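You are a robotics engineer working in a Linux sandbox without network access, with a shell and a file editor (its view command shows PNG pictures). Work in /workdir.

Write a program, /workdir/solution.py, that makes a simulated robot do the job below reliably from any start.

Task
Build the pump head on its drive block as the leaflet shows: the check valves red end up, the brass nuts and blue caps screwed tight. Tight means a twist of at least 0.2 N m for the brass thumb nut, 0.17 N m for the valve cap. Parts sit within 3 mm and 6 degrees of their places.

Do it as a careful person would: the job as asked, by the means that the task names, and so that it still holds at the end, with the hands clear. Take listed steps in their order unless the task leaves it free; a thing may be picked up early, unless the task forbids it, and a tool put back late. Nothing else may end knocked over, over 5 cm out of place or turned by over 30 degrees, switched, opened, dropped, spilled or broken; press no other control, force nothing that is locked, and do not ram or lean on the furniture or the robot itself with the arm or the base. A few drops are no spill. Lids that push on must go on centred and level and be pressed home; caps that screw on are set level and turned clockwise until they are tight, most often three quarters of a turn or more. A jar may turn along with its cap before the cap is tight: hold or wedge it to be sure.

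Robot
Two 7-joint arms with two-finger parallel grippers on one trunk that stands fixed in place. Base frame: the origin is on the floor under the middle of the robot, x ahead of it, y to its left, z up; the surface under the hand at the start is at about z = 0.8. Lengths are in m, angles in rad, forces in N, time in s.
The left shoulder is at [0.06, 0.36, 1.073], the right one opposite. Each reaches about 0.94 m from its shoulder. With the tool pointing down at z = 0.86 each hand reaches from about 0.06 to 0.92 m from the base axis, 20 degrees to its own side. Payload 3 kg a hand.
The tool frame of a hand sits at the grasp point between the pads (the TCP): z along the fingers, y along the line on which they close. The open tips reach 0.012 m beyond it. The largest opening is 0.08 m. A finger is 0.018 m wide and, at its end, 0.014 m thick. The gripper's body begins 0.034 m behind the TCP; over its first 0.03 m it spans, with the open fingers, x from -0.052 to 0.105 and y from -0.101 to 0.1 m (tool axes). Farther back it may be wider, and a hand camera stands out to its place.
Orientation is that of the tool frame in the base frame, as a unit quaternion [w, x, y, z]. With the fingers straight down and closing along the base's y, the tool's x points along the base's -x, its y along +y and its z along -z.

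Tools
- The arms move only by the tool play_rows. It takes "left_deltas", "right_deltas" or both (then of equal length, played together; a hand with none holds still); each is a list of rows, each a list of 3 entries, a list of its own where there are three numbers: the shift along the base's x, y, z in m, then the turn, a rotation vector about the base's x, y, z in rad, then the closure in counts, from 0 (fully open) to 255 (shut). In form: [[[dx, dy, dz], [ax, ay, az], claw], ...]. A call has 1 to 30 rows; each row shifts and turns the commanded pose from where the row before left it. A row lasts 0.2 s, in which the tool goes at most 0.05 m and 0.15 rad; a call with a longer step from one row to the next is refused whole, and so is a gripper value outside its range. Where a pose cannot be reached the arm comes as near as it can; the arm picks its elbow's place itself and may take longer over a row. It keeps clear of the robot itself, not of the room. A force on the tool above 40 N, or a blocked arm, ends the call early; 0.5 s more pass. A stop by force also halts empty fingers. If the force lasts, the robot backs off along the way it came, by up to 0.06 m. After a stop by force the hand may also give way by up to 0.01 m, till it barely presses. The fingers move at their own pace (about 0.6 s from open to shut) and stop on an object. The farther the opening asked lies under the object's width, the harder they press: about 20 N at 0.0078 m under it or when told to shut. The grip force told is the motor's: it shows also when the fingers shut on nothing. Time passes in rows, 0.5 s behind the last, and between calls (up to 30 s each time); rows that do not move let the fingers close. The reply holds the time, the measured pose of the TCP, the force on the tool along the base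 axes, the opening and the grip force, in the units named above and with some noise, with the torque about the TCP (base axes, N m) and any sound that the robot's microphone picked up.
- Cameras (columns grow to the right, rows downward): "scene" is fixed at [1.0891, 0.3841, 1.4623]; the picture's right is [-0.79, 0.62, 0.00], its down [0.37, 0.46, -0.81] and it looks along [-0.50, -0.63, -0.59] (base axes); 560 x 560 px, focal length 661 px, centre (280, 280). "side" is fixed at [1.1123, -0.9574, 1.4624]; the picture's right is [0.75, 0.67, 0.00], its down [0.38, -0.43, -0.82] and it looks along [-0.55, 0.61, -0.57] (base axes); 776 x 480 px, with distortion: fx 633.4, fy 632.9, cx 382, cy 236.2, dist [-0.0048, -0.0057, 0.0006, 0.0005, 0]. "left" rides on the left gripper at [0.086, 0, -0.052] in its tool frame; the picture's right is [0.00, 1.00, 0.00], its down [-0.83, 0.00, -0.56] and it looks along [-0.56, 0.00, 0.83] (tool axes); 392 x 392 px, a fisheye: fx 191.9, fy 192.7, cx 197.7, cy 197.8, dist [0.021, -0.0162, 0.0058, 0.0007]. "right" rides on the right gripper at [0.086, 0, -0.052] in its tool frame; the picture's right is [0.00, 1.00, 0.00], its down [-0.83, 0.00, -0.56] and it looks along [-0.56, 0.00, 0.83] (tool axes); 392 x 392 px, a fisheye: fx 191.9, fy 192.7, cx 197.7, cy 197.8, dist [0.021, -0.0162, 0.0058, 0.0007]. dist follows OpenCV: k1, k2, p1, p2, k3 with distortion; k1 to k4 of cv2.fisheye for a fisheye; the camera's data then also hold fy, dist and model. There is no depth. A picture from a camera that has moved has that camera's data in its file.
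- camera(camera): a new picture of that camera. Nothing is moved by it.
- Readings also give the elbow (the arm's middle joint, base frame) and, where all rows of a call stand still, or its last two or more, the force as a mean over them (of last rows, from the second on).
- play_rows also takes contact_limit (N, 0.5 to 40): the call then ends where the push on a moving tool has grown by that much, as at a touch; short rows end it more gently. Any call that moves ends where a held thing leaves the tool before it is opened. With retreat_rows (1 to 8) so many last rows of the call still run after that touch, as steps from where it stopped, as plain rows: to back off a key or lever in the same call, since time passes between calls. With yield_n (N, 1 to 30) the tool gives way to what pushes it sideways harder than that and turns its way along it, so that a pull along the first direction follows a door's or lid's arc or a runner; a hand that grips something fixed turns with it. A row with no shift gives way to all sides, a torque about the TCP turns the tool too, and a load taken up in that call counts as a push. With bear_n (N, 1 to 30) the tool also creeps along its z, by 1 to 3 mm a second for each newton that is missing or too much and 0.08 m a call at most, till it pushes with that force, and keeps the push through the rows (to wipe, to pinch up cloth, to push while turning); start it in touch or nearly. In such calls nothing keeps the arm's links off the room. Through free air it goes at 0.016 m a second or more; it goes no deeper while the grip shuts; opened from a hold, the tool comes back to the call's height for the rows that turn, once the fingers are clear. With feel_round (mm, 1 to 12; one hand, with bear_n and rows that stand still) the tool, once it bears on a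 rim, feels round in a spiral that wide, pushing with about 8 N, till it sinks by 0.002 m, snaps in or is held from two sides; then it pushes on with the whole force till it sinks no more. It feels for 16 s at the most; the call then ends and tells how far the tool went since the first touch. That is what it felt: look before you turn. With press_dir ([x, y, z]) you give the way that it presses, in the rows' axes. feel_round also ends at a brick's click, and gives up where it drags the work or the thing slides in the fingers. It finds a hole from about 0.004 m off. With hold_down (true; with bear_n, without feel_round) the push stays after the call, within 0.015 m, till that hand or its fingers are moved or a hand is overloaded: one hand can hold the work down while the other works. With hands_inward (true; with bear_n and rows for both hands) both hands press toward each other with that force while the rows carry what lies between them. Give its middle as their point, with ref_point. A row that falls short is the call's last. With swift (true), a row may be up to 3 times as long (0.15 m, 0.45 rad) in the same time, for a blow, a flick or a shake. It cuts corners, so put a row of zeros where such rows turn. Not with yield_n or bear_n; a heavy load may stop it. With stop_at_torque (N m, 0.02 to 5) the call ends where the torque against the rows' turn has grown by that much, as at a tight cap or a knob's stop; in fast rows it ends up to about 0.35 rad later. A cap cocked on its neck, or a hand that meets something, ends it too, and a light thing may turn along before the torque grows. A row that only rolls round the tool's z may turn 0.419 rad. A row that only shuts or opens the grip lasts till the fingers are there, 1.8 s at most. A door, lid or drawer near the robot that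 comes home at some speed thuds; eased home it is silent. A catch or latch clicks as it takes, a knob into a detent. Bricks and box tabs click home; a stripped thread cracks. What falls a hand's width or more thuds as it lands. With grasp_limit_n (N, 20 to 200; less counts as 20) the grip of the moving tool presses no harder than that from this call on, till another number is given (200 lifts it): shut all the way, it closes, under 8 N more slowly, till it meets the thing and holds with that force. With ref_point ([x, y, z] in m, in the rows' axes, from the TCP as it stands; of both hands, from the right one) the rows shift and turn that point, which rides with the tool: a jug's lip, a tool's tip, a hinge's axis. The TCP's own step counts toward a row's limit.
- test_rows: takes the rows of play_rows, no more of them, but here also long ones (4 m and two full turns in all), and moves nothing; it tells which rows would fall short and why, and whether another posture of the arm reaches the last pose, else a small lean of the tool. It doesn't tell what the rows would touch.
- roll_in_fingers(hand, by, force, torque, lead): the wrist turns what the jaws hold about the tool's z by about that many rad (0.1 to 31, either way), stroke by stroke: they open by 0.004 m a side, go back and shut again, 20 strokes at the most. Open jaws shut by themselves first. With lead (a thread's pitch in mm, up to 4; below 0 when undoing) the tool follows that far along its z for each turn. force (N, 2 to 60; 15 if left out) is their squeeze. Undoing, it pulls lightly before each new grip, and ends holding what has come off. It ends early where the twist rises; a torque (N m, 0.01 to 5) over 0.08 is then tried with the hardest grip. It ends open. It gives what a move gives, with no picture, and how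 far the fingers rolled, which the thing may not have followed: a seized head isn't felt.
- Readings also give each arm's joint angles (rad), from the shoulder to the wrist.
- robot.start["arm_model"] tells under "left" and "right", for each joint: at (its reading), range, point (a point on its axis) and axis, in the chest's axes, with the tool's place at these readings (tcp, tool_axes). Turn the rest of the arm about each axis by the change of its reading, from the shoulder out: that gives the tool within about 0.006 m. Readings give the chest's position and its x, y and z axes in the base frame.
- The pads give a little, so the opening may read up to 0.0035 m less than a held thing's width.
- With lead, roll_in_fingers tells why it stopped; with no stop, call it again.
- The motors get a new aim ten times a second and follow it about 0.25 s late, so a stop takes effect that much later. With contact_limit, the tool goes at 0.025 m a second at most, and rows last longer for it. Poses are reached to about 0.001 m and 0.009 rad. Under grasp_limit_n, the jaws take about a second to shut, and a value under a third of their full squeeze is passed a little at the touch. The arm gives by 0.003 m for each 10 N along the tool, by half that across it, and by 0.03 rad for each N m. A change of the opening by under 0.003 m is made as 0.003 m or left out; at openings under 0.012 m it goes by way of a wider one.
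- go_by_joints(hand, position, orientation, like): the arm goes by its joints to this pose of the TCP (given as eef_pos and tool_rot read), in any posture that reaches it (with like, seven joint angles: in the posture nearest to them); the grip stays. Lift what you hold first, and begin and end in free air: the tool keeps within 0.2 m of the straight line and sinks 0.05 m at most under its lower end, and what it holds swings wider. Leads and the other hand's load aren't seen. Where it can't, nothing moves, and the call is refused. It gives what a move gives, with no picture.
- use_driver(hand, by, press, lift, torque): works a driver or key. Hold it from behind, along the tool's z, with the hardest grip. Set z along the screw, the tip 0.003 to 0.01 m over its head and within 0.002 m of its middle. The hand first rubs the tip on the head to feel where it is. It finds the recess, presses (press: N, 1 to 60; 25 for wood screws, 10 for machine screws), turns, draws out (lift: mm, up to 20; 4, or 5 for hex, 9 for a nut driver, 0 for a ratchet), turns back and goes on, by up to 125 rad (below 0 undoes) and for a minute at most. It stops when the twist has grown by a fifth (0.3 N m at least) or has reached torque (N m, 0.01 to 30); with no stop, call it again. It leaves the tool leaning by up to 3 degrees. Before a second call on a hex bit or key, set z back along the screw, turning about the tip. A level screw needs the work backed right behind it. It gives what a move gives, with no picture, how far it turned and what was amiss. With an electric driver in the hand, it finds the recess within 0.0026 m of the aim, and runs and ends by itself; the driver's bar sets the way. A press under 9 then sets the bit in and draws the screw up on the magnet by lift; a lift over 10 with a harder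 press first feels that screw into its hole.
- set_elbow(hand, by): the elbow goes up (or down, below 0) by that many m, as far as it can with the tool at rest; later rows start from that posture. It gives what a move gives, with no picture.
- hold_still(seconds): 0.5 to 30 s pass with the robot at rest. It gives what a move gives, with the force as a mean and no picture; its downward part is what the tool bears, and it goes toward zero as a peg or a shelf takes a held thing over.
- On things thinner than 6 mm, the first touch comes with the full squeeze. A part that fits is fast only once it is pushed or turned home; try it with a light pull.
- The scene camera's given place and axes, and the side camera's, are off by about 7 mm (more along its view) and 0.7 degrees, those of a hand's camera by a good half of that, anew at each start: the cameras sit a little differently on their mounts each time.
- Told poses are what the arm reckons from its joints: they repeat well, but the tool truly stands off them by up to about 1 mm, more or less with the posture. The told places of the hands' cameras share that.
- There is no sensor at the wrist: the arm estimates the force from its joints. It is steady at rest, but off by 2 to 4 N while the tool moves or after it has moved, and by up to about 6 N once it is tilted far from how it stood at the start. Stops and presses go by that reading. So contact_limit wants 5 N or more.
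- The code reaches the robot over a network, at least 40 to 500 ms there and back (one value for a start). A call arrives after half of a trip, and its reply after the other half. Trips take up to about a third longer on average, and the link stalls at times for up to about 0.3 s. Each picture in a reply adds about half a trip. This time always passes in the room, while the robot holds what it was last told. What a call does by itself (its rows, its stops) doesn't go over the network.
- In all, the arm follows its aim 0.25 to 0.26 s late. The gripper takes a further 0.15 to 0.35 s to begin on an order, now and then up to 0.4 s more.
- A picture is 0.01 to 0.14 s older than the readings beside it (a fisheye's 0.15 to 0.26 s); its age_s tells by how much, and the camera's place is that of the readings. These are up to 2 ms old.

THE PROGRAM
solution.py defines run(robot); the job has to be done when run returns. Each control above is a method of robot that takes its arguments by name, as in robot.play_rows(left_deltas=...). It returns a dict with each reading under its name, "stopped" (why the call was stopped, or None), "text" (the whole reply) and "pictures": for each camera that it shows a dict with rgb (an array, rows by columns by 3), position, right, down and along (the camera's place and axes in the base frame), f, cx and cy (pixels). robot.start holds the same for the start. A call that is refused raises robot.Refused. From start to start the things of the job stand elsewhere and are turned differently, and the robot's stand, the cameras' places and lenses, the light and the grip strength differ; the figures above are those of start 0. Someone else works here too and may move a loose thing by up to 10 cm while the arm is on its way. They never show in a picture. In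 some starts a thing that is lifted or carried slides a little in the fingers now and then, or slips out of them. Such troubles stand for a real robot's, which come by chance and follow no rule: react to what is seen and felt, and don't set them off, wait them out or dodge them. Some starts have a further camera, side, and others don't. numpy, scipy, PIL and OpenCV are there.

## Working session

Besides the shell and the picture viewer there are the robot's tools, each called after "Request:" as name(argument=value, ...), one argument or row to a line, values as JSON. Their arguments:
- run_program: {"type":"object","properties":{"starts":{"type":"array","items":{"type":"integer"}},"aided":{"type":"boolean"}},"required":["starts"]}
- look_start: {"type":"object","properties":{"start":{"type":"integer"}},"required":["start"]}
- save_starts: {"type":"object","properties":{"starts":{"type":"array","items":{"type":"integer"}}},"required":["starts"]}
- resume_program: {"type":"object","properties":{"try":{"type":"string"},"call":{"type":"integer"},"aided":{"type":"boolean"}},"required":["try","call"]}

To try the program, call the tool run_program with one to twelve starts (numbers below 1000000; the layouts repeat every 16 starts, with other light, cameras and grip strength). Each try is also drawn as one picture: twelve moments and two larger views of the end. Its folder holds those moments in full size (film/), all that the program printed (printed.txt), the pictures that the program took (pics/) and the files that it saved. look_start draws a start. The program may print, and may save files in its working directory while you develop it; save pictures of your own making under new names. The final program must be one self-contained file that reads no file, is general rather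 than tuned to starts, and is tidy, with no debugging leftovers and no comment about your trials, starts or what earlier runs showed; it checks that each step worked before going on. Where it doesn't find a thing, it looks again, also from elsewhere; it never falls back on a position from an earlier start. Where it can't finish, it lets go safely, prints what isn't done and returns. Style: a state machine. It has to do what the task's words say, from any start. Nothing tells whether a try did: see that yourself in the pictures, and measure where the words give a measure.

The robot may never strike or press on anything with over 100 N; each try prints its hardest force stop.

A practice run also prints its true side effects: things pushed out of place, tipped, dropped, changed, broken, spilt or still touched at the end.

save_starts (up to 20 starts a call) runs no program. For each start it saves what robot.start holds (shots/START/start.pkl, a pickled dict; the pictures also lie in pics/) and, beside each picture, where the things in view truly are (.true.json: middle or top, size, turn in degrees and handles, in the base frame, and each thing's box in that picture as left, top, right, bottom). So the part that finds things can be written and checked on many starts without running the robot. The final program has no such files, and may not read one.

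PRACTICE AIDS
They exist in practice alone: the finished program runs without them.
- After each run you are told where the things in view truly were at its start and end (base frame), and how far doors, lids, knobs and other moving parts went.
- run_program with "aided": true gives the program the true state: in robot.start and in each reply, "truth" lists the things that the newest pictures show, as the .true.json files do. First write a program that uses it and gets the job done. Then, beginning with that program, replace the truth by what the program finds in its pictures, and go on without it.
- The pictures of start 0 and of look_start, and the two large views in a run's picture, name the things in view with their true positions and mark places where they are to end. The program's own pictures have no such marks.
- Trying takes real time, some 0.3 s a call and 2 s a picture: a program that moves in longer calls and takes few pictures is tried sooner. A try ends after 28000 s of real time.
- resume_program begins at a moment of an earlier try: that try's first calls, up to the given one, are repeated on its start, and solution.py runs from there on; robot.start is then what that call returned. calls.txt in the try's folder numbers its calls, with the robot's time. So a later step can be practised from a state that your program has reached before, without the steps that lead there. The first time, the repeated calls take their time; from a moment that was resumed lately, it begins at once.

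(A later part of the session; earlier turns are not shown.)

```bash
cd /workdir; cat src/50_plan.py; sed -n 1,300p src/60_job.py
```

```text
# ---------------------------------------------------------------------------- planning

# How each kind of part is gripped and fitted, in the leaflet's order.  `width` lies between the
# pads and `grip` is the height of the grasp point over the part's foot.  `places` lie along the
# block, on the `base` part.  The foot meets the base at the height `entry`, slides in as far as
# `stop` and ends at `seat`: by itself, along a thread of some `pitch` till it takes a `twist`,
# or under the finger tips, which then stand `tips` apart on its top.
Fitting = namedtuple("Fitting", "shape width grip places base entry stop seat tips pitch twist",
                     defaults=(0, 0, 0))
BORES, STUDS = (-BORE_X, BORE_X), (-STUD_X, STUD_X)
FITTINGS = (
    Fitting(PISTON, 0.0138, 0.037, BORES, BLOCK, 0.05, 0.036, 0.026),
    Fitting(PLATE, 0.032, 0.022, (0,), BLOCK, 0.105, 0.0525, 0.05),
    Fitting(SEAL, 0.0138, 0.0138, BORES, PLATE, 0.092, 0.069, 0.068),
    Fitting(HEAD, 0.032, 0.022, (0,), BLOCK, 0.105, 0.068, 0.068),
    Fitting(NUT, 0.0256, 0.016, STUDS, BLOCK, 0.105, 0.1018, 0.096, 0.016, 0.001, 0.2),
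    Fitting(VALVE, 0.0098, 0.026, BORES, HEAD, 0.11, 0.098, 0.096),
    Fitting(CAP, 0.0226, 0.024, BORES, HEAD, 0.12, 0.1084, 0.104, 0.013, 0.0015, 0.17),
    Fitting(LINK, 0.063, 0.025, (0,), HEAD, 0.13, 0.127, 0.122, 0.055))
LEANS = (0.0, 0.2, -0.2, 0.35, -0.35, 0.48, -0.48, 0.58, -0.58, 0.7, 0.8)
SLANTS = tuple(itertools.product(LEANS, (0.0, 0.12, -0.12, 0.24, -0.24)))
PLUMB, NEAR_PLUMB = ((0.0, 0.0),), ((0.0, 0.0), (0.2, 0.0), (-0.2, 0.0))
ALL_ROUND = np.arange(24) * math.tau / 24
PLAY = 0.017  # how much wider than a part the fingers open
PAD = 0.007  # how far beyond the grasp point the pads take hold
PLUG_WIDTH = 0.013
PINCH_OPENING = 0.05
STROKE = 3.0  # the most that the wrist turns in one go

Grasp = namedtuple("Grasp", "cost arm stance hold width")


def near(cloud, point, distance):
    return cloud[norm(cloud[:, :2] - point[:2]) < distance]


def turns_of(shape):
    """The turns about its axis that leave a part looking the same."""
    return ALL_ROUND if shape.is_round else np.array([0, math.pi])


def over_bench(arm, stance, opening):
    """The stance, raised if the hand would otherwise touch the bench."""
    return raised(stance, max(0.0, 0.0018 - arm.room(stance, np.zeros((0, 3)), opening)[1]))


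def handles(fitting):
    """Where a part can be gripped: the offset along it, the camera side's heading, and the width."""
    shape, width = fitting.shape, fitting.width
    if shape is LINK:
        return ([(0, yaw + math.pi / 2, width) for yaw in turns_of(shape)]
                + [(x, yaw, PLUG_WIDTH) for x in BORES for yaw in ALL_ROUND])
    offsets = {PLATE: (0, 0.008, -0.008, 0.02, -0.02, 0.035, -0.035), HEAD: (0, 0.006, -0.006)}
    return [(x, yaw, width) for x in offsets.get(shape, (0,)) for yaw in turns_of(shape)]


def grasps(arm, part, fitting, cloud, slants=SLANTS, gap=0.003):
    """The clear ways for an arm to grip a part, the plainest first.

    A grasp that is rolled tips the part as the pads close on it.
    """
    easy = arm.easy_yaw(part.middle) - yaw_of(part.pose)
    for cost, x, yaw, width, lean, roll in sorted(
            (max(lean, -1.5 * lean) + 5 * abs(roll) + 15 * abs(x) + 0.08 * abs(wrap(yaw - easy)),
             x, yaw, width, lean, roll)
            for (x, yaw, width), (lean, roll) in itertools.product(handles(fitting), slants)):
        point = apply(part.pose, (x, 0, fitting.grip - PAD))
        stance = backed(stance_at(point, yaw + yaw_of(part.pose), lean, roll), PAD)
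        if arm.spare_reach(stance) < gap or arm.spare_reach(raised(stance, 0.07)) < gap:
            continue
        stance = over_bench(arm, stance, width + PLAY)
        if all(arm.room(raised(stance, by), cloud, width + PLAY, False)[0] > gap for by in (0, 0.02, 0.04, 0.06)):
            level = nudged(pose_of(stance), turn=-roll * pose_of(stance)[:3, 0],
                           about=apply(pose_of(stance), (0, 0, PAD)))
            yield Grasp(cost, arm, stance, inverse(level) @ part.pose, width)


def placings(arm, shape, hold, pose, cloud, opening, rise, yaw, gap=0.002):
    """The turns about its axis in which a held part can be put at a pose, those near `yaw` first."""
    stances = {turn: stance_of(pose @ upright(0, 0, 0, turn) @ inverse(hold)) for turn in turns_of(shape)}
    for turn in sorted(stances, key=lambda t: abs(wrap(stances[t][3] - yaw))):
        way = [raised(stances[turn], by) for by in (0, rise / 3, rise)]
        if (all(arm.spare_reach(stance) > gap for stance in way)
                and all(arm.room(stance, cloud, opening, False)[0] > gap for stance in way)):
            yield turn


def side_gap(shape, pose, cloud):
    """The room around a shape that stands on the bench."""
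    return box_gap(apply(inverse(pose), cloud) * [1, 1, 0], shape.low, shape.high).min(initial=1.0)


def free_spots(shape, start, builder, cloud):
    """Poses on the bench with room for a part, in the builder's reach, the nearest first."""
    spots = grid_of(np.arange(0.44, 0.84, 0.02), np.arange(-0.6, 0.61, 0.02), [BENCH])
    away = norm((spots - builder.shoulder)[:, :2])
    spots = spots[(away > 0.42) & (away < 0.77)]
    gaps = KDTree(cloud[:, :2]).query(spots[:, :2])[0]
    cost = norm(spots - start[:3, 3]) + 2 * np.maximum(0.07 - gaps, 0)
    turns = (0,) if shape.is_round else np.array([0, 1, -1, 2, -2, 3]) * math.pi / 6
    for spot, gap in zip(spots[np.argsort(cost)], gaps[np.argsort(cost)]):
        for turn in turns if gap > 0.04 else ():
            pose = upright(*spot, yaw_of(start) + turn)
            if side_gap(shape, pose, near(cloud, spot, 0.15)) > 0.025:
                yield pose


def clear_sector(arm, stance, sink, cloud, opening):
    """The headings between which the hand can turn on the spot while it sinks by so much."""
    def clear(yaw):
        turned = stance_at(stance[:3], yaw)
        return all(arm.spare_reach(s) > 0.001 and arm.room(s, cloud, opening, False)[0] > 0.0015
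                   for s in (turned, raised(turned, -sink)))

    low, high = ([stance[3], *itertools.takewhile(clear, stance[3] + sign * ALL_ROUND[1:])][-1]
                 for sign in BOTH)
    easy = stance[3] + wrap(arm.easy_yaw(stance[:3]) - stance[3])
    middle = min(max(easy, low + STROKE / 2), high - STROKE / 2)
    return max(low, middle - STROKE / 2), min(high, middle + STROKE / 2)


def touching(arm, point):
    """The least leaning stance in which the shut finger tips touch a point from above."""
    outward = bearing(arm.shoulder, point)
    for lean in np.arange(0.3, 0.91, 0.05):
        stance = stance_at(point - 0.002 * heading(outward) + 0.015 * UP, outward, lean)
        if min(arm.spare_reach(raised(stance, by)) for by in (-0.004, 0.06)) > 0.002:
            return stance
    return None


def drag_way(arm, part, cloud):
    """The stances that draw a bar toward the arm by its top, so that nothing is in the way."""
    top = apply(part.pose, (0, 0, part.shape.solids[0].high[2]))
    inward = bearing(top, arm.shoulder)
    for length, beyond, turn in grid_of((0.09, 0.07, 0.05), (0.008, 0), (0, 0.3, -0.3, 0.6, -0.6)):
        shifts = np.linspace(0, length, 10)[:, None] * heading(inward + turn)
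        way = [touching(arm, top - beyond * heading(inward) + shift) for shift in shifts]
        if all(stance is not None and arm.room(stance, cloud, 0.0)[0] > 0.004
               and side_gap(part.shape, nudged(part.pose, shift), cloud) > 0.012
               for stance, shift in zip(way, shifts)):
            return way
    raise Trouble(f"the {part.shape.name} cannot be drawn nearer")


def leaflet_track(home, offset):
    """The leaflet's pose when slid outward by so much: square to the bench, along its near edge."""
    share = min(1.0, offset / 0.2)
    askew = wrap(2 * yaw_of(home) - math.pi) / 2
    return nudged(home, (-0.05 * share, math.copysign(offset, home[1, 3]), 0), -share * askew * UP)


def leaflet_way(arm, leaflet, home, offset, cloud):
    """The stances in which a hand that pinches the leaflet's inner edge slides it to an offset."""
    sheet = LEAFLET.solids[0]
    inner = -math.copysign(1, home[1, 0] * home[1, 3])
    offsets = np.linspace(abs(leaflet.pose[1, 3] - home[1, 3]), offset, 21)
    poses = [leaflet.pose] + [leaflet_track(home, by) for by in offsets[1:]]
    for slant, up, flip in grid_of((0.35, 0.5, 0.15), (-0.02, 0.01, -0.05, 0.04, 0.07), (1, -1)):
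        fingers, closing = np.array([-inner * math.cos(slant), -math.sin(slant), 0]), flip * inner * UP
        pinch = frame((inner * (sheet.high[0] - 0.008), up, sheet.low[2] / 2))
        pinch[:3, :3] = np.column_stack([np.cross(closing, fingers), closing, fingers])
        way = [stance_of(pose @ sheet.place @ pinch) for pose in poses]
        if all(arm.spare_reach(stance) > 0.004 and min(arm.room(stance, cloud, PINCH_OPENING)) > 0.012
               for stance in way + [backed(way[0], 0.05), backed(way[-1], 0.05)]):
            return way
    raise Trouble("the leaflet cannot be slid along")

# ---------------------------------------------------------------------------- the job

ON_BLOCK = np.array([0.0006, 0.0006, 0.0004, 0.001, 0.001, 0.007])
SEATED = np.array([0.001, 0.001, 0.003, 0.002, 0.002, 0.01])
IN_HAND = np.array([0.0002, 0.0006, 0.0002, 0.002, 0.004, 0.003])
SLID = np.array([0.0003, 0.0006, 0.002, 0.002, 0.004, 0.003])
SWUNG = np.array([0.0003, 0.0006, 0.002, 0.002, 0.05, 0.003])
OVERHEAD = 0.13
ASIDE = 0.4  # how far the leaflet is slid out of the way
TIPS = 0.012  # how far the finger tips reach beyond the grasp point
MOST_TRIES, MOST_TWISTS = 14, 4

# Places of the left camera over the bench (mirrored for the right one), high up and lower down.
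HIGH_LOOKS = ((0.45, 0.5, math.pi), (0.45, 0.15, math.pi), (0.72, 0.15, -1.57), (0.72, 0.5, -1.57))
LOW_LOOKS = ((0.48, 0.1), (0.66, 0.1), (0.85, 0.1), (0.85, 0.33), (0.66, 0.33), (0.48, 0.33),
             (0.52, 0.56), (0.78, 0.56))
# Looks at the block: heading against the way out from the shoulder, lean, slant and distance.
BLOCK_LOOKS = ((-1.57, 0, 0.55, 0.17), (3.14, 0, 0.55, 0.17), (3.14, 0.4, 0, 0.17),
               (3.14, -0.3, 0.8, 0.2), (1.57, 0, 0, 0.14), (1.57, 0, 0.55, 0.17))


def find_slide(shape, hold, views):
    """The pose that best explains the views, of a part that may have slid down between the pads.

    A part that is not round may also have swung about them.
    """
    finds = []
    for by, swing in grid_of((0.002, 0.005, 0.008), (0,) if shape.is_round else (-0.12, 0, 0.12)):
        thing = Thing(shape, nudged(hold, -by * hold[:3, 2], (0, swing, 0), PAD * UP))
        fit([thing], views, SLID if shape.is_round else SWUNG, 4)
        finds.append(Find(support(thing, views), thing))
    return ranked(finds)[0]


class Job:
    """The state machine.  Each state is a method that returns the next state."""

    def __init__(self, robot):
        self.robot = robot
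        readings = dict(robot.start)
        self.arms = [Arm(robot, side, readings) for side in ("left", "right")]
        self.arm = self.builder = None
        self.scene = Scene()
        self.survey_views = []
        self.steps = [(fitting, x) for fitting in FITTINGS for x in fitting.places]
        self.fitting = self.x = self.part = self.grasp = self.spot = self.turn = None
        self.lost_at = self.leaflet_home = None
        self.tries = self.twists = 0

    def run(self):
        state = self.survey
        while state:
            try:
                state = state()
            except (Trouble, self.robot.Refused) as trouble:
                print(f"{state.__name__}: {trouble}")
                self.tries += 1
                state = self.recover
            if state and self.tries > MOST_TRIES:
                state = self.finish

    # Where things belong

    def base(self):
        return self.scene.all_of(self.fitting.base)[0]

    def place_at(self, height, turn=0.0):
        """The pose of the present part over its place, with its foot so high on the block."""
        base = self.base().pose
        x, y, _ = apply(base, (self.x, 0, 0))
        return upright(x, y, self.scene.block.pose[2, 3] + height, yaw_of(base) + turn)

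    def holding_at(self, pose):
        return stance_of(pose @ inverse(self.arm.hold))

    def foot_height(self):
        return self.part.pose[2, 3] - self.scene.block.pose[2, 3]

    def obstacles(self):
        return self.scene.cloud(*(arm.held for arm in self.arms))

    # Looking

    def nearest_arm(self, point):
        return min(self.arms, key=lambda arm: norm(arm.shoulder - point))

    def use(self, arm):
        """Makes this the working arm, with the other one out of its way."""
        if self.arm not in (arm, None):
            self.park(self.arm)
        self.arm = arm

    def park(self, arm):
        side = math.copysign(0.55, arm.shoulder[1])
        arm.travel(stance_at((0.46, side, HIGH + 0.04), math.pi), self.obstacles())

    def look_at(self, target, yaw=None, lean=0.3, slant=0.0, distance=0.24):
        """A view of a point, from as near to the wish as the arm can get; none if it can't."""
        arm, cloud = self.arm, self.obstacles()
        wish = (arm.stance[3], lean, slant, distance, 0.1) if yaw is None else (yaw, lean, slant, distance)
        stance = arm.viewpoint(target, cloud, *wish)
        return [arm.look()] if stance is not None and arm.try_travel(stance, cloud) else []

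    def views_about(self, stance):
        """Views from both sides of a stance and then from the stance itself, where the arm ends."""
        arm, cloud = self.arm, self.obstacles()
        while min(arm.room(stance, cloud, arm.opening)) < 0.011 and stance[2] < HIGH:
            stance = raised(stance, 0.005)
        ahead, aside = heading(stance[3] + np.array([0, math.pi / 2]))
        views = []
        for a, b, c in ((-0.06, 0.04, 0), (-0.06, -0.04, 0), (-0.06, 0, 0.02), (0, 0.06, 0),
                        (0, -0.06, 0), (0.04, 0.04, 0), (0.04, -0.04, 0), (0, 0, 0.05)):
            other = np.append(stance[:3] + a * ahead + b * aside + c * UP, stance[3:])
            if len(views) < 2 and arm.can_take(other, cloud) and arm.try_travel(other, cloud):
                views.append(self.look())
        arm.travel(stance, cloud)
        return views + [self.look()]

    def look(self):
        """A view from where the arm stands, with a check on any load."""
        view = self.arm.look()
        if self.arm.held:
            self.check_hold(view)
        return view

    def check_hold(self, view):
        """Makes sure that the part is still in the fingers, and follows it if it has slid."""
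        arm = self.arm
        if abs(arm.opening - self.grasp.width) > 0.0035:
            raise Trouble(f"the {self.part.shape.name} is not in the fingers")
        views = [view.in_hand()]
        kept = Thing(self.part.shape, arm.hold)
        fit([kept], views, IN_HAND, reach=3)
        note("hold", kept, views)
        merit, slid = find_slide(self.part.shape, arm.hold, views)
        note("slide", merit, slid, kept, views)
        moved = norm(apply(slid.pose, slid.shape.cloud) - kept.cloud()).max()
        if merit < support(kept, views) + 0.1 or moved < 0.0015:
            return kept.pose
        print(f"the {self.part.shape.name} has slid in the fingers")
        arm.hold = slid.pose
        self.part.pose = arm.pose @ arm.hold
        return slid.pose

    def lose(self, thing):
        print(f"the {thing.shape.name} is not where it was")
        self.lost_at = thing.middle
        self.tries += 1
        return self.search

    # Planning

    def ways_to_fit(self, hold, gap=0.002):
        fitting, builder = self.fitting, self.builder
        return placings(builder, fitting.shape, hold, self.place_at(fitting.stop),
                        self.scene.cloud(self.part), fitting.width + 0.009, OVERHEAD - fitting.stop,
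                        builder.easy_yaw(self.scene.block.middle), gap)

    def direct_grasp(self, part, cloud, slants, gap):
        """The plainest grasp from which the builder can fit the part, or None."""
        for grasp in grasps(self.builder, part, self.fitting, cloud, slants, gap):
            if (grasp.cost < 0.5 and grasp.width == self.fitting.width
                    and next(self.ways_to_fit(grasp.hold), None) is not None):
                return grasp
        return None

    def find_spot(self, arm, start):
        """A pose on the bench where a laden arm can put its part, for the builder to take."""
        shape, cloud = self.fitting.shape, self.scene.cloud(self.part)
        spots = itertools.islice(free_spots(shape, self.part.pose, self.builder, cloud), 400)
        poses = (pose @ upright(0, 0, 0, turn) for pose in spots for turn in itertools.islice(
            placings(arm, shape, arm.hold, pose, cloud, arm.opening + PLAY, 0.07, start[3], 0.008), 1))
        handy = (pose for pose in poses if self.direct_grasp(Thing(shape, pose), cloud, PLUMB, 0.01))
        for pose in itertools.islice(handy, 0, 40, 4):
            if next(arm.clear_ways(start, stance_of(pose @ inverse(arm.hold)), cloud, 12), None):
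                return pose
        return None

    # States: finding the things

    def survey(self):
        """Looks over the bench from high up, for the block and the leaflet."""
        self.arm, self.survey_views = None, []
        for arm in self.arms:
            arm.rise(arm.lifted(arm.stance, HIGH)[2] - arm.stance[2])
            self.park(arm)
        shift = 0.05 * heading(2.4 * self.tries) * bool(self.tries)
        for arm in self.arms:
            self.use(arm)
            side = math.copysign(1, arm.shoulder[1])
            for x, y, yaw in HIGH_LOOKS:
                stance = stance_with_eye(shift + (x, side * y, 0), side * yaw, 0.3)
                if arm.try_travel(raised(stance, HIGH - stance[2]), NOTHING):
                    self.survey_views.append(arm.look())
        self.scene.find_landmarks(self.survey_views)
        return self.calibrate

    def calibrate(self):
        """Looks at the block from all round with each camera."""
        block = self.scene.block
        self.survey_views = []
        for arm in reversed(self.arms):
            self.use(arm)
            top = apply(block.pose, (0, 0, 0.05))
            outward = bearing(arm.shoulder, top)
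            views = [view for yaw, *wish in BLOCK_LOOKS for view in self.look_at(top, outward + yaw, *wish)]
            if len(views) < 3 or not self.scene.calibrate(block, views):
                raise Trouble(f"the {arm.side} camera does not agree with the drive block")
            self.survey_views += views
        self.builder = self.nearest_arm(block.middle)
        return self.sweep

    def sweep(self):
        """Looks over the whole bench from lower down, and takes stock of the parts."""
        views, self.survey_views = self.survey_views, []
        shift = 0.05 * heading(2.4 * self.tries) * bool(self.tries)
        for arm in sorted(self.arms, key=lambda arm: arm is not self.arm):
            self.use(arm)
            arm.open_wide(self.obstacles())
            for x, y in LOW_LOOKS:
                views += self.look_at(shift + (x, math.copysign(y, arm.shoulder[1]), BENCH))
        self.scene.check_stock(views, WORK_AREA)
        self.scene.take_stock(views, WORK_AREA)
        if self.scene.missing() and self.tries < 2:
            self.tries += 1
            return self.sweep
        return self.choose

    def search(self):
        """Looks around the place where something went astray."""
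        centre = np.append(self.lost_at[:2], BENCH)
        if not self.arm.held:
            if norm(centre - self.arm.shoulder) > 0.9:
                self.use(self.nearest_arm(centre))
            self.arm.open_wide(self.obstacles())
        views = self.look_at(centre, distance=0.2)
        for angle in np.arange(4) * math.pi / 2 + 0.8 * self.tries:
            views += self.look_at(centre + 0.08 * heading(angle), distance=0.2)
        self.scene.check_stock(views, around(centre, 0.12), self.arm.held)
        self.scene.take_stock(views, around(centre, 0.2))
        return self.choose

    # States: fetching a part

    def choose(self):
        """Goes on with the present step, or takes up the next."""
        if not self.steps:
            return self.return_leaflet if self.leaflet_offset() > 0.02 else self.finish
        if self.arm.held:
            return self.carry
        if self.part and self.part.fitted:
            return self.inspect
        self.fitting, self.x = self.steps[0]
        if self.loose_parts():
            return self.plan
        print(f"no {self.fitting.shape.name} is known")
        self.tries += 3
        return self.sweep

    def loose_parts(self):
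        """The parts of the present kind that are yet to be fitted, the handiest first."""
        loose = [thing for thing in self.scene.all_of(self.fitting.shape) if not thing.fitted]
        return sorted(loose, key=lambda thing: norm(thing.middle - self.scene.block.middle))

    def plan(self):
        """Finds a grasp from which a part can be fitted, else one to bring it within reach."""
        cloud, self.spot = self.scene.cloud(), None
        for self.part in self.loose_parts():
            self.grasp = self.direct_grasp(self.part, cloud, PLUMB if self.fitting.pitch else NEAR_PLUMB, 0.004)
            if self.grasp:
                return self.approach
        for self.part in self.loose_parts():
            options = [grasp for arm in self.arms
                       for grasp in itertools.islice(grasps(arm, self.part, self.fitting, cloud), 6)]
            for grasp in sorted(options, key=lambda g: g.cost + 0.3 * (g.arm is not self.builder)):
                self.grasp = grasp
                self.spot = self.find_spot(grasp.arm.holding(self.part, grasp.hold, grasp.width), grasp.stance)
                if self.spot is not None:
                    return self.approach
        in_the_way = norm(self.scene.leaflet.middle - self.builder.shoulder) < 0.55
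        return self.move_leaflet if in_the_way and self.leaflet_offset() < ASIDE / 2 else self.drag

    def approach(self):
        """Goes over the part and measures it from close by."""
        self.use(self.grasp.arm)
        self.arm.open_wide(self.obstacles())
        part, before = self.part, self.part.pose
        views = self.views_about(raised(self.grasp.stance, 0.055))
        if not self.scene.measure(part, views):
            return self.lose(part)
        self.grasp = self.grasp._replace(
            stance=stance_of(part.pose @ inverse(before) @ pose_of(self.grasp.stance)))
        return self.pick

    def pick(self):
        """Grips the part and lifts it."""
        arm, part, (_, _, stance, hold, width) = self.arm, self.part, self.grasp
        arm.open_to(width + PLAY)
        arm.glide(arm.line_to(raised(stance, 0.04)))
```

```bash
cd /workdir; sed -n 300,600p src/60_job.py; cat dev/build.sh dev/rec.py dev/skip.py
```

```text
        arm.glide(arm.line_to(raised(stance, 0.04)))
        if arm.feel_toward(stance, 0.005) > 0.004:
            raise Trouble(f"something is in the way of the {part.shape.name}")
        arm.settle(stance)
        view = arm.look()
        note("between", part, view)
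        if support(part, [view], self.scene.things) < 0.2:
            raise Trouble(f"the {part.shape.name} is not between the fingers")
        arm.open_to(0)
        miss = apply(inverse(pose_of(stance)), arm.pose[:3, 3])
        arm.held, arm.hold = part, nudged(hold, -miss * [1, 0, 1])
        arm.rise(0.025)
        arm.hold[1, 3] = self.check_hold(arm.look())[1, 3]
        return self.carry if self.spot is None else self.set_down

    def set_down(self):
        """Puts the part down on its free spot of the bench."""
        arm, part = self.arm, self.part
        arm.travel(raised(self.holding_at(self.spot), 0.02), self.obstacles())
        self.look()
        arm.feel_toward(raised(self.holding_at(self.spot), -0.002), 0.002, 6)
        arm.release(self.grasp.width + PLAY)
        part.pose = upright(*part.pose[:2, 3], BENCH, yaw_of(part.pose))
        arm.rise(0.05)
        self.tries += 1
        return self.plan

    def drag(self):
        """Draws a bar that no hand can grip toward the robot, under the finger tips."""
        part = self.part
        if part.shape not in (PLATE, HEAD):
            raise Trouble(f"no hand can get at the {part.shape.name}")
        self.use(self.nearest_arm(part.middle))
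        arm = self.arm
        arm.open_wide(self.obstacles())
        cloud = self.scene.cloud(part)
        views = self.views_about(raised(drag_way(arm, part, cloud)[0], 0.06))
        if not self.scene.measure(part, views):
            return self.lose(part)
        first, *way = drag_way(arm, part, cloud)
        arm.open_to(0)
        arm.travel(raised(first, 0.015), self.obstacles())
        arm.press(12)
        sunk = arm.stance[2] - first[2]
        note("drag", first, way[-1], sunk, arm.push)
        arm.play([raised(stance, sunk) for stance in way for _ in range(2)])
        note("dragged", arm.push)
        arm.rise(0.04)
        part.pose = nudged(part.pose, (way[-1] - first)[:3])
        self.lost_at = part.middle
        self.tries += 2
        return self.search

    # States: making way for the elbow

    def leaflet_offset(self):
        if self.leaflet_home is None:
            return 0.0
        return norm((self.scene.leaflet.pose - self.leaflet_home)[:2, 3])

    def locate_leaflet(self):
        leaflet = self.scene.leaflet
        inward = -math.copysign(1, leaflet.middle[1])
        views = [view for x, y, z in ((0.08, 0.2, -0.1), (0.08, 0.05, -0.1), (0.0, 0.2, 0.0))
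                 for view in self.look_at(leaflet.middle + (x, inward * y, z), distance=0.33)]
        note("views", views)
        leaflet.pose = find_leaflet(views, around(leaflet.middle, 0.35)).pose

    def slide_leaflet(self, offset):
        """Pinches the leaflet's inner edge, and slides it along the bench to an offset from home."""
        leaflet = self.scene.leaflet
        self.use(self.nearest_arm(leaflet.middle))
        arm = self.arm
        arm.open_wide(self.obstacles())
        self.locate_leaflet()
        if self.leaflet_home is None:
            self.leaflet_home = leaflet.pose
        first, *way = leaflet_way(arm, leaflet, self.leaflet_home, offset, self.scene.cloud(leaflet))
        arm.open_to(PINCH_OPENING)
        arm.travel(backed(first, 0.05), self.obstacles())
        if arm.feel_toward(first, 0.005) < 0.004:
            arm.open_to(0)
            hold = inverse(arm.pose) @ leaflet.pose
            note("pinch", first, arm.opening, arm.reading("force"))
            stop = arm.play(way, contact_limit=14)
            note("slid", stop, arm.opening, arm.reading("force"))
            leaflet.pose = arm.pose @ hold
            arm.open_to(PINCH_OPENING)
        arm.glide(arm.line_to(backed(arm.stance, 0.05), 0.01))
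        self.locate_leaflet()
        note("leaflet at", leaflet, self.leaflet_offset())

    def move_leaflet(self):
        """Slides the leaflet aside, for the elbow can't stretch over it."""
        self.slide_leaflet(ASIDE)
        self.tries += 1
        return self.plan

    def return_leaflet(self):
        """Slides the leaflet back to where it stood."""
        self.slide_leaflet(0.0)
        self.tries += 2
        return self.choose

    # States: fitting a part

    def carry(self):
        """Brings the part over its place, and measures the place from there."""
        self.turn = next(self.ways_to_fit(self.arm.hold, 0.0), None)
        if self.turn is None:
            raise Trouble("the hand has no room at the block")
        height = max(OVERHEAD, self.fitting.entry + 0.022)
        views = self.views_about(self.holding_at(self.place_at(height, self.turn)))
        return self.insert if self.measure_place(views) else self.lose(self.scene.block)

    def measure_place(self, views):
        """Refines the poses of the block and of the part that the present one sits on."""
        if not self.scene.measure(self.scene.block, views):
            return False
        if self.base().fitted:
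            self.scene.measure(self.base(), views, ON_BLOCK)
        return True

    def insert(self):
        """Lowers the part onto its place; where it catches on a rim, it feels for the hole."""
        arm, fitting = self.arm, self.fitting
        over, home = (self.holding_at(self.place_at(height, self.turn))
                      for height in (fitting.entry + 0.004, fitting.stop))
        if arm.feel_toward(over, 0.005) > 0.004:
            raise Trouble("something is in the way over the block")
        arm.settle(over)
        hold = arm.hold
        view = self.look()
        note("over", self.scene.block, view)
        if arm.hold is not hold:
            self.tries += 1
            return self.carry
        arm.feel_toward(home, 0.003)
        note("insert", self.foot_height(), arm.push)
        for attempt in range(4):
            if self.foot_height() < fitting.stop + 0.0018 and (attempt or not fitting.pitch):
                break
            if attempt == 3:
                raise Trouble(f"the {self.part.shape.name} does not go in")
            arm.feel_round()
            note("felt", self.foot_height(), arm.push)
        self.twists = 0
        return self.screw if fitting.pitch else self.let_go

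    def screw(self):
        """Turns the part down its thread, stroke by stroke, and half a turn against its seat."""
        arm, fitting, part = self.arm, self.fitting, self.part
        opening, gripped = fitting.width + 0.007, arm.held is part
        arm.held, part.fitted = None, True
        (x, y), z = (arm.pose if gripped else part.pose)[:2, 3], part.pose[2, 3] + fitting.grip
        lowest = self.place_at(fitting.seat)[2, 3] + fitting.grip
        drop = fitting.stop - fitting.seat if gripped else max(0.0, z - lowest)
        to_turn = math.tau * (drop / fitting.pitch + 0.6)
        low, high = clear_sector(arm, stance_at((x, y, z), arm.stance[3]), drop, self.scene.cloud(part), opening)
        note("sector", low, high, x, y, z)
        if high - low < 0.4:
            raise Trouble(f"the hand has no room to turn the {part.shape.name}")
        while to_turn > 0:
            if not gripped:
                arm.open_to(opening)
                arm.roll_to(stance_at((x, y, z), high))
                arm.open_to(0)
                if abs(arm.opening - fitting.width) > 0.0035:
                    raise Trouble(f"the {part.shape.name} is not on its thread")
            angle = np.clip(-arm.turn_to(low), 0, max(to_turn, 0.5))
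            sink = np.clip(z - lowest, 0, fitting.pitch * angle / math.tau)
            arm.roll_by(-angle, -sink)
            gripped, z, to_turn = False, z - sink, to_turn - angle
            note("stroke", arm.push)
        part.pose = upright(x, y, lowest - fitting.grip)
        arm.open_to(opening)
        return self.tighten

    def bear_on_top(self, yaw, force):
        """Presses the finger tips on the part's top.  Returns how far it stands over its seat."""
        arm, fitting = self.arm, self.fitting
        top = top_of(fitting.shape.painted, self.place_at(fitting.seat)) + TIPS
        over = stance_at((*self.part.pose[:2, 3], top + fitting.stop - fitting.seat + 0.002), yaw)
        arm.rise(max(0.0, over[2] - arm.stance[2]))
        arm.roll_to(over)
        arm.open_to(fitting.tips)
        arm.settle(over)
        arm.press(force)
        return arm.pose[2, 3] - top

    def tighten(self):
        """Twists the part tight under the finger tips, which pass on more than the pads do."""
        arm, fitting = self.arm, self.fitting
        low, high = clear_sector(arm, arm.stance, 0.0, self.scene.cloud(self.part), fitting.width + 0.007)
        proud = self.bear_on_top(high, 26)
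        end = max(low, high - 1.4)
        felt = arm.roll_by(arm.turn_to(end), step=0.07, stop_at_torque=fitting.twist + 0.03)
        note("twist", proud, arm.push, felt)
        if felt:
            arm.press(26)
            arm.roll_by(arm.turn_to(end), step=0.07)
        note("twisted", arm.push)
        arm.rise(0.02)
        self.twists += 1
        self.part.pose = nudged(self.part.pose, proud * UP)
        self.part.tight = felt and proud < 0.0015
        if self.part.tight or self.twists == MOST_TWISTS:
            return self.inspect
        return self.screw

    def let_go(self):
        self.arm.release(self.fitting.width + 0.009)
        self.part.pose, self.part.fitted = self.place_at(self.fitting.seat, self.turn), True
        if self.fitting.tips:
            return self.push_home
        self.arm.rise(0.03)
        return self.inspect

    def push_home(self):
        """Presses both plugs of the link into the caps."""
        proud = self.bear_on_top(self.arm.stance[3], 15)
        note("push", proud, self.arm.push)
        for force in (22, 29, 35):
            self.arm.press(force)
            note("push", self.arm.pose[2, 3], self.arm.push)
        self.arm.rise(0.04)
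        return self.inspect

    def inspect(self):
        """Checks by sight that the part sits at its place."""
        self.use(self.builder)
        arm, fitting, part = self.arm, self.fitting, self.part
        arm.open_wide(self.obstacles())
        over = self.place_at(fitting.seat + fitting.grip + 0.05)[:3, 3]
        views = self.views_about(stance_at(over, arm.stance[3]))
        if not self.measure_place(views):
            return self.lose(self.scene.block)
        seat = self.place_at(fitting.seat, self.turn)
        merit, found = try_guess(part.shape, seat, views, self.scene.others(part), SEATED, 5.0)
        note("seated", merit, (found.pose - seat)[:3, 3], views)
        if merit < SEEN or norm((found.pose - seat)[:3, 3]) > 0.003:
            part.fitted = False
            return self.lose(part)
        part.pose = levelled(found, seat)
        if fitting.pitch and not part.tight and self.twists < MOST_TWISTS:
            return self.screw
        self.steps.pop(0)
        self.part, self.tries = None, 0
        return self.choose

    # States: trouble, and the end

    def recover(self):
        """Gets the hand clear after a setback, puts down what it holds, and looks again."""
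        for arm in self.arms:
            arm.aim = arm.pose
        if self.builder is None:
            return self.survey
        arm = self.arm
        if arm.held and arm.grips:
            self.spot = self.find_spot(arm, arm.stance)
            if self.spot is None:
                raise Trouble(f"there is no room to put the {arm.held.shape.name} down")
            return self.set_down
        self.back_off()
        if self.part is None:
            return self.sweep
        self.lost_at = self.part.middle
        return self.search

    def back_off(self):
        """Lets go of what the fingers grip, and lifts the hand."""
        arm = self.arm
        arm.held = None
        if arm.grips:
            arm.open_to(arm.opening + 0.009)
        arm.rise(arm.lifted(arm.stance, min(arm.stance[2] + 0.05, HIGH))[2] - arm.stance[2])

    def finish(self):
        """Takes the hands away, and tells what is not done."""
        arm = self.arm = self.arm or self.arms[0]
        try:
            if arm.held and arm.grips:
                arm.feel_toward(raised(arm.stance, BENCH - arm.lowest_point(arm.stance)))
            self.back_off()
            self.park(arm)
        except (Trouble, self.robot.Refused) as trouble:
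            print(f"finish: {trouble}")
        for fitting, _ in self.steps:
            print(f"not done: a {fitting.shape.name} is not fitted")
        for thing in self.scene.all_of(NUT) + self.scene.all_of(CAP):
            if thing.fitted and not thing.tight:
                print(f"not done: a {thing.shape.name} was not felt to be tight")
        if not self.steps:
            print("all parts are fitted")


def run(robot):
    Job(robot).run()
#!/bin/bash
# usage: build.sh [extra files...]  -> solution.py
cd /workdir; cat src/[0-9]*.py > dev/lib.py; cat dev/lib.py "$@" > solution.py; python3 -m py_compile solution.py


import pickle, traceback, time as _time
np.set_printoptions(precision=4, suppress=True, linewidth=160)
REC, CALLS, LOG = [], [], []
_look, _call = Arm.look, Arm.call
def _rec_call(self, control, **arguments):
    reply = _call(self, control, **arguments)
    CALLS.append(dict(side=self.side, control=control, args=arguments, aim=self.aim.copy(), pose=self.pose,
                      held=(self.held.shape.name, self.hold.copy()) if self.held else None,
                      reply={k: v for k, v in reply.items() if k not in ('pictures',)}, tag=getattr(Arm, 'tag', '')))
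    if control == 'camera':
        picture = dict(reply["pictures"][self.side])
        picture['rgb'] = cv2.imencode('.png', np.ascontiguousarray(picture['rgb']), [cv2.IMWRITE_PNG_COMPRESSION, 1])[1]
        REC.append(dict(side=self.side, picture=picture, tool=self.pose, opening=self.opening, tag=getattr(Arm, 'tag', ''),
                    truth=reply.get('truth'), mount=self.mount.error.copy(), time=self.readings['time_s'], call=len(CALLS),
                    held=(self.held.shape.name, self.hold.copy()) if self.held else None,
                    q=self.reading('joint angles'), elbow=self.reading('elbow')))
    return reply
def _rec_look(self, *a, **k):
    view = _look(self, *a, **k); view.index = len(REC) - 1
    return view
Arm.look, Arm.call = _rec_look, _rec_call
def save_rec():
    for i in range(0, len(REC), 80): pickle.dump(REC[i:i + 80], open(f'rec{i // 80}.pkl', 'wb'))
    pickle.dump(CALLS, open('calls.pkl', 'wb')); open('log.txt', 'w').write('\n'.join(LOG) + '\n')

SHAPES = {'pump drive block': BLOCK, 'wash plate': PLATE, 'pump head': HEAD, 'piston': PISTON, 'piston seal': SEAL, 'check valve': VALVE,
          'link capillary': LINK, 'brass thumb nut': NUT, 'valve cap': CAP, 'leaflet': LEAFLET, 'piston holder': PISTON_HOLDER, 'check valve holder': VALVE_HOLDER}
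def true_things(lists):
    out = {}
    for L in lists:
        for t in L or []:
            if t['name'] in SHAPES:
                out[(t['name'], round(t['centre'][0], 2), round(t['centre'][1], 2))] = Thing(SHAPES[t['name']], upright(*t['centre'][:2], t['foot_top_z'][0], math.radians(t['yaw'])))
    return list(out.values())

def _truth_of(thing):
    T = [t for t in (CALLS[-1]['reply'].get('truth') or [] if CALLS else []) if SHAPES.get(t['name']) is thing.shape]
    if not T: return ''
    t = min(T, key=lambda t: norm(np.subtract(t['centre'], thing.middle)))
    return f"<true {((np.subtract(t['centre'], thing.middle)) * 1e3).round(1)} z{t['foot_top_z'][0]} yaw{t['yaw']:.0f} tilt{t['tilt']}>"
def _fmt(x):
    if isinstance(x, Thing): return f"{x.shape.name}@{x.pose[:3, 3]}/{math.degrees(yaw_of(x.pose)):.1f}"
    if isinstance(x, Shape): return x.name
    if isinstance(x, View): return f"#{x.index}"
    if isinstance(x, Find): return f"{x.merit:.2f}{x.thing.middle[:2].round(3)}"
    if isinstance(x, list): return '[' + ' '.join(map(_fmt, x[:6])) + ']'
    if isinstance(x, float): return f'{x:.4f}'
    return str(x)
JOB = [None]
def log(*a): LOG.append(f"{len(CALLS):4d} " + ' '.join(map(_fmt, a)))
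def note(kind, *a):
    j = JOB[0]
    if kind == 'measure':
        thing, found, merit, views = a
        log('  measure', thing.shape, ((found.pose - thing.pose)[:3, 3] * 1e3).round(1), f'merit {merit:.2f}', views[-4:], _truth_of(found))
    elif kind == 'hold':
        kept, views = a
        log('  hold', ((kept.pose - j.arm.hold)[:3, 3] * 1e3).round(2), f'sup {support(kept, views):.2f}', f'w {j.arm.opening}', views, _truth_of(j.part))
    elif kind == 'slide':
        merit, slid, kept, views = a
        log('    slide', f'{merit:.2f}', ((slid.middle - kept.middle) * 1e3).round(1), np.degrees(turn_between(kept.pose, slid.pose)).round(1))
    elif kind in ('between', 'over'):
        log('  ' + kind, f'sup {support(a[0], [a[1]], j.scene.things):.2f}', a[1], _truth_of(a[0]))
    elif kind == 'calibrate':
        log('  calibrate', *a, [(m.error * 1e3).round(1) for m in {v.mount for v in a[2]}], _truth_of(a[1]))
    else: log('  ' + kind, *a, _truth_of(j.part) if j.part else '')
_print = print
def print(*a, **k): log('!!', *a); _print(len(CALLS), *a, **k)
def _wrap(name):
    f = getattr(Job, name)
    def g(self):
        Arm.tag = name; JOB[0] = self
        extra = ''
        if name in ('approach', 'set_down') and self.grasp: extra = f"{self.grasp.arm.side} {self.grasp.stance.round(3)} spot {None if self.spot is None else self.spot[:2, 3].round(3)}"
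        log(name.upper(), f"t{self.arms[0].readings['time_s']:.0f}", self.part or '', extra)
        return f(self)
    g.__name__ = name; setattr(Job, name, g)
for _n in STATES if 'STATES' in globals() else [n for n in 'survey calibrate sweep search plan approach pick set_down drag carry insert screw tighten let_go push_home inspect recover finish move_leaflet return_leaflet review stand_up'.split() if hasattr(Job, n)]: _wrap(_n)
_run = run
def run(robot):
    try:
        _run(robot)
    finally:
        save_rec()

_choose = Job.choose
def choose(self):
    while self.steps and not self.arm.held and not (self.part and self.part.fitted):
        self.fitting, self.x = self.steps[0]
        if self.loose_parts() and self.tries < 9: break
        print('DEV skip', self.fitting.shape.name); self.steps.pop(0); self.part, self.tries = None, 0
    return _choose(self)
Job.choose = choose
```

```bash
cd /workdir; cat dev/mock.py dev/blind.py dev/plans.py dev/calls.py dev/data.py
```

```text
"""kinematic stand-in for the robot, to catch plain bugs before a real run"""
import pickle, json, glob, numpy as np, sys
from scipy.spatial.transform import Rotation as Rot
class Mock:
    class Refused(Exception): pass
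    def __init__(s,n):
        s.start=pickle.load(open(f'/workdir/shots/{n}/start.pkl','rb'))
        s.start['truth']=[t for f in glob.glob(f'/workdir/shots/{n}/pics/*.true.json') for t in json.load(open(f))['things']]
        s.r={k:v for k,v in s.start.items() if k not in('pictures','arm_model','truth')}; s.calls=0; s.job=None
    def play_rows(s,**k):
        s.calls+=1
        if s.calls>2200: raise TimeoutError
        for h in('left','right'):
            rows=k.get(h+'_deltas')
            if not rows: continue
            assert 1<=len(rows)<=30; json.dumps(k)
            p=np.array(s.r[h+'_eef_pos']); R=Rot.from_quat(np.roll(s.r[h+'_tool_rot'],-1))
            for d,a,c in rows:
                assert np.linalg.norm(d)<=.05 and (np.linalg.norm(a)<=.15 or np.linalg.norm(a)<=.41 and np.linalg.norm(a[:2])<.02),(d,a)
                p=p+d; R=Rot.from_rotvec(a)*R
            s.r[h+'_eef_pos']=p.tolist(); s.r[h+'_tool_rot']=np.roll(R.as_quat(),1).tolist(); s.r[h+'_grip_width']=.08*(1-c/255); s.r['time_s']+=.2*len(rows)+.7
            j=s.job(); s.r[h+'_gripper_force']=0
            if c==255 and j.part and j.grasp and j.steps: s.r[h+'_grip_width']=j.grasp.width; s.r[h+'_gripper_force']=20
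            s.r[h+'_force']=[0,0,40 if sys._getframe(4).f_code.co_name=='press' else 0]
            if s.r[h+'_force'][2]: s.r[h+'_eef_pos'][2]-=.006
        return dict(s.r,pictures={},text='',stopped='the torque' if 'stop_at_torque' in k else None)
    def set_elbow(s,**k): return dict(s.r,pictures={},text='')
    def roll_in_fingers(s,**k): return dict(s.r,pictures={},text='')
    def test_rows(s,**k): return dict(text='every row is in reach')
    def hold_still(s,**k): return dict(s.r,pictures={},text='')
    def camera(s,camera):
        s.calls+=1; p=dict(s.start['pictures'][camera]); p['rgb']=p['rgb']*0
        R0=Rot.from_quat(np.roll(s.start[camera+'_tool_rot'],-1)); R=Rot.from_quat(np.roll(s.r[camera+'_tool_rot'],-1))*R0.inv()
        p['position']=R.apply(np.subtract(p['position'],s.start[camera+'_eef_pos']))+s.r[camera+'_eef_pos']
        for k in('right','down','along'): p[k]=R.apply(p[k])
        return dict(pictures={camera:p},stopped=None,text='',truth=s.start['truth'])
if __name__=='__main__':
    import runpy,time,os
    os.makedirs('/tmp/mock',exist_ok=True); os.chdir('/tmp/mock')
    g=runpy.run_path('/workdir/solution.py')
    for n in map(int,sys.argv[1:]):
        m=Mock(n); t=time.time(); g['run'](m); print(n,'calls',m.calls,'sim',round(m.r['time_s']),'cpu',round(time.time()-t,1),len(g['REC'])); g['REC'].clear()
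"""mock run of the motion logic: vision always agrees"""
import sys,os,time,io,contextlib,importlib.util,numpy as np
sys.path.insert(0,'/workdir/dev'); from mock import Mock
os.makedirs('/tmp/mock',exist_ok=True); os.chdir('/tmp/mock')
spec=importlib.util.spec_from_file_location('sol','/workdir/solution.py'); S=importlib.util.module_from_spec(spec); spec.loader.exec_module(S)
S.fit=lambda *a,**k:None; S.support=S.rating=lambda *a,**k:1.0; S.Job.check_hold=lambda s,v:s.arm.hold; S.save_rec=lambda:None
S.Scene.measure=lambda *a,**k:True; S.Scene.calibrate=lambda *a,**k:True; S.Scene.take_stock=S.Scene.check_stock=lambda *a,**k:None
S.find_leaflet=lambda v,a:S.JOB[0].scene.leaflet
S.note=lambda k,*a: S.log('  ',k,*a) if k=='sector' else None
for n in map(int,sys.argv[1:]):
    m=Mock(n); m.job=lambda:S.JOB[0]; t=time.time(); out=io.StringIO()
    def landmarks(s,views):
        s.things=S.true_things([m.start['truth']])
        if not s.all_of(S.LEAFLET): s.things.append(S.Thing(S.LEAFLET,S.upright(.974,.408,.8,-1.57)))
    S.Scene.find_landmarks=landmarks
    with contextlib.redirect_stdout(out):
        try: S.run(m)
        except TimeoutError: print('TIMEOUT')
    L=out.getvalue().splitlines()
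    print(n,'calls',m.calls,'sim',round(m.r['time_s']),'cpu',round(time.time()-t,1),'pics',len(S.REC),'setdowns',sum('SET_DOWN' in l for l in S.LOG),'sectors',[round(float(l.split()[3])-float(l.split()[2]),1) for l in S.LOG if 'sector' in l])
    for l in L[:7]: print('    ',l[:170],flush=True)
    open(f'/tmp/mock/log{n}.txt','w').write('\n'.join(S.LOG))
    S.REC.clear(); S.CALLS.clear(); S.LOG.clear()
"""plans every part of a layout on its own, and the routes for it"""
import sys,os,time,importlib.util,numpy as np,math
sys.path.insert(0,'/workdir/dev'); from mock import Mock
spec=importlib.util.spec_from_file_location('sol','/workdir/solution.py'); S=importlib.util.module_from_spec(spec); spec.loader.exec_module(S)
S.note=lambda *a:None
def setup(n):
    m=Mock(n%16); j=S.Job(m); j.scene.things=S.true_things([m.start['truth']]); j.arm=j.arms[0]
    if not j.scene.all_of(S.LEAFLET): j.scene.things.append(S.Thing(S.LEAFLET,S.upright(.974,.408,.8,-1.57)))
    j.builder=j.nearest_arm(j.scene.block.middle)
    return j
def plan_all(j,limit=99):
    out=[]
    while j.steps:
        j.part=None; j.choose(); t=time.time(); st=j.plan(); t=time.time()-t; g=j.grasp; p=j.part
        r=min(S.norm((p.middle-a.shoulder)[:2]) for a in j.arms); name=f"{p.shape.name.split()[-1]}({p.middle[0]:.2f},{p.middle[1]:.2f},r{r:.2f})"+(f' {t:.0f}s' if t>2 else '')
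        if st.__name__=='move_leaflet':
            L=j.scene.leaflet; j.leaflet_home=L.pose; arm=j.nearest_arm(L.middle)
            try: w=S.leaflet_way(arm,L,L.pose,S.ASIDE,j.scene.cloud(L)); out.append(f"LEAFLET for {name} {w[0].round(2)}")
            except S.Trouble as e: out.append(f'**{e}')
            L.pose=S.leaflet_track(L.pose,S.ASIDE); continue
        if st.__name__!='approach': out.append(f"**{name} {st.__name__}"+('(nospot)' if g else ''))
        elif j.spot is not None: out.append(f"{name} {g.arm.side[0]} l{g.stance[4]:.2f}"+(f" ROLL{g.stance[5]:.2f}" if g.stance[5] else '')+f"->({j.spot[0,3]:.2f},{j.spot[1,3]:.2f})")
        elif g.stance[4]: out.append(f"{name} direct l{g.stance[4]:.2f}")
        p.pose=j.place_at(j.fitting.seat); p.fitted=True; j.steps.pop(0)
    if j.leaflet_home is not None:
        L=j.scene.leaflet
        try: w=S.leaflet_way(j.nearest_arm(L.middle),L,j.leaflet_home,0,j.scene.cloud(L)); out.append(f"BACK {w[0].round(2)}")
        except S.Trouble as e: out.append(f'**back {e}')
    return out
if __name__=='__main__':
  for n in map(int,sys.argv[1:]):
    j=setup(n); t0=time.time(); out=plan_all(j)
    print(n,f'{time.time()-t0:.0f}s','; '.join(out),flush=True)
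import sys; sys.path.insert(0,'/workdir/dev')
from data import *
np.set_printoptions(precision=3,suppress=True,linewidth=200)
C=pickle.load(open(sys.argv[1]+'/calls.pkl','rb')); a,b=int(sys.argv[2]),int(sys.argv[3]) if len(sys.argv)>3 else None
for i,c in list(enumerate(C))[a:b]:
    r=c['reply']; s=c['side']
    if c['control']=='camera': print(i,'look',c['tag']); continue
    if s+'_force' not in r: print(i,c['control'],r['text'][:200]); continue
    rows=c['args'].get(s+'_deltas',[])
    print(i,c['control'][:4],s[0],len(rows),{k:v for k,v in c['args'].items() if 'deltas' not in k and k!='hand'} or '',f"t{r['time_s']:.0f}",stance_of(c['pose']),'miss',((c['pose'][:3,3]-c['aim'][:3,3])*1e3).round(1),'F',r[s+'_force'],'w',r[s+'_grip_width'],'q',np.round(r[s+'_joint angles'],2) if len(sys.argv)>4 else '',(r['stopped'] or '')[:90])
import sys,pickle,glob,json,cv2,numpy as np,math
sys.path.insert(0,'/workdir/dev')
from lib import *
from show import grid
import lib; lib.note=lambda *a: None
np.set_printoptions(precision=4,suppress=True,linewidth=170)
SHAPES = {'pump drive block': BLOCK, 'wash plate': PLATE, 'pump head': HEAD, 'piston': PISTON, 'piston seal': SEAL, 'check valve': VALVE,
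          'link capillary': LINK, 'brass thumb nut': NUT, 'valve cap': CAP, 'leaflet': LEAFLET, 'piston holder': PISTON_HOLDER, 'check valve holder': VALVE_HOLDER}
def true_things(lists):
    out = {}
    for L in lists:
        for t in L or []:
            if t['name'] in SHAPES:
                out[(t['name'], round(t['centre'][0], 2), round(t['centre'][1], 2))] = Thing(SHAPES[t['name']], upright(*t['centre'][:2], t['foot_top_z'][0], math.radians(t['yaw'])))
    return list(out.values())
def records(folder):
    R=[r for f in sorted(glob.glob(folder+'/rec*.pkl')) for r in pickle.load(open(f,'rb'))]
    return R
def view_of(r,mount=None):
    p=dict(r['picture'])
    if p['rgb'].ndim<3: p['rgb']=cv2.imdecode(p['rgb'],cv2.IMREAD_COLOR)
    if mount is None: mount=Mount(); mount.correct(r['mount'])
    v=View(p,mount,r['tool'],r['opening']); v.tag=r['tag']; v.side=r['side']; v.rec=r; return v
def load(folder):
    R=records(folder); M={'left':Mount(),'right':Mount()}
    V=[]
    for i,r in enumerate(R):
        v=view_of(r,M[r['side']]); v.index=i; V.append(v)
    return V,true_things([r['truth'] for r in R]),M
def bgr(v): return np.clip((v.picture.pixels*v.picture.gains)[...,::-1],0,255).astype(np.uint8).copy()
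def draw(v,things,k=1,col=(0,0,255),im=None):
    if im is None: im=cv2.resize(bgr(v),None,fx=k,fy=k,interpolation=cv2.INTER_CUBIC)
    for t in things:
        P=apply(t.pose,t.shape.outline(apply(inverse(t.pose),v.eye))[0]); P=P[v.shows(P)]
        for u in (v.project(P)+.5)*k-.5: cv2.circle(im,(int(round(u[0]*4)),int(round(u[1]*4))),2,col,-1,shift=2)
    return im
def crop(v,things,centre,half=50,k=4,**kw):
    u=v.project(centre); x,y=[int(np.clip(c-half,0,392-2*half)) for c in u]
    return draw(v,things,k,**kw)[y*k:(y+2*half)*k,x*k:(x+2*half)*k]
def calibrated(folder):
    V,T,M=load(folder); B=[t for t in T if t.shape is BLOCK][0]
    for side in M:
        b=Thing(BLOCK,B.pose.copy()); vs=[v for v in V if v.side==side and v.tag=='cal']; others=[t for t in T if t is not B]
        fit([b],vs,reach=9,blockers=others,calibrate=True); fit([b],vs,reach=3,blockers=others,calibrate=True)
    return V,T,M
FOLDERS=[f[:-8] for f in sorted(glob.glob('/workdir/runs/00[789]_start*/rec.pkl'))]
```

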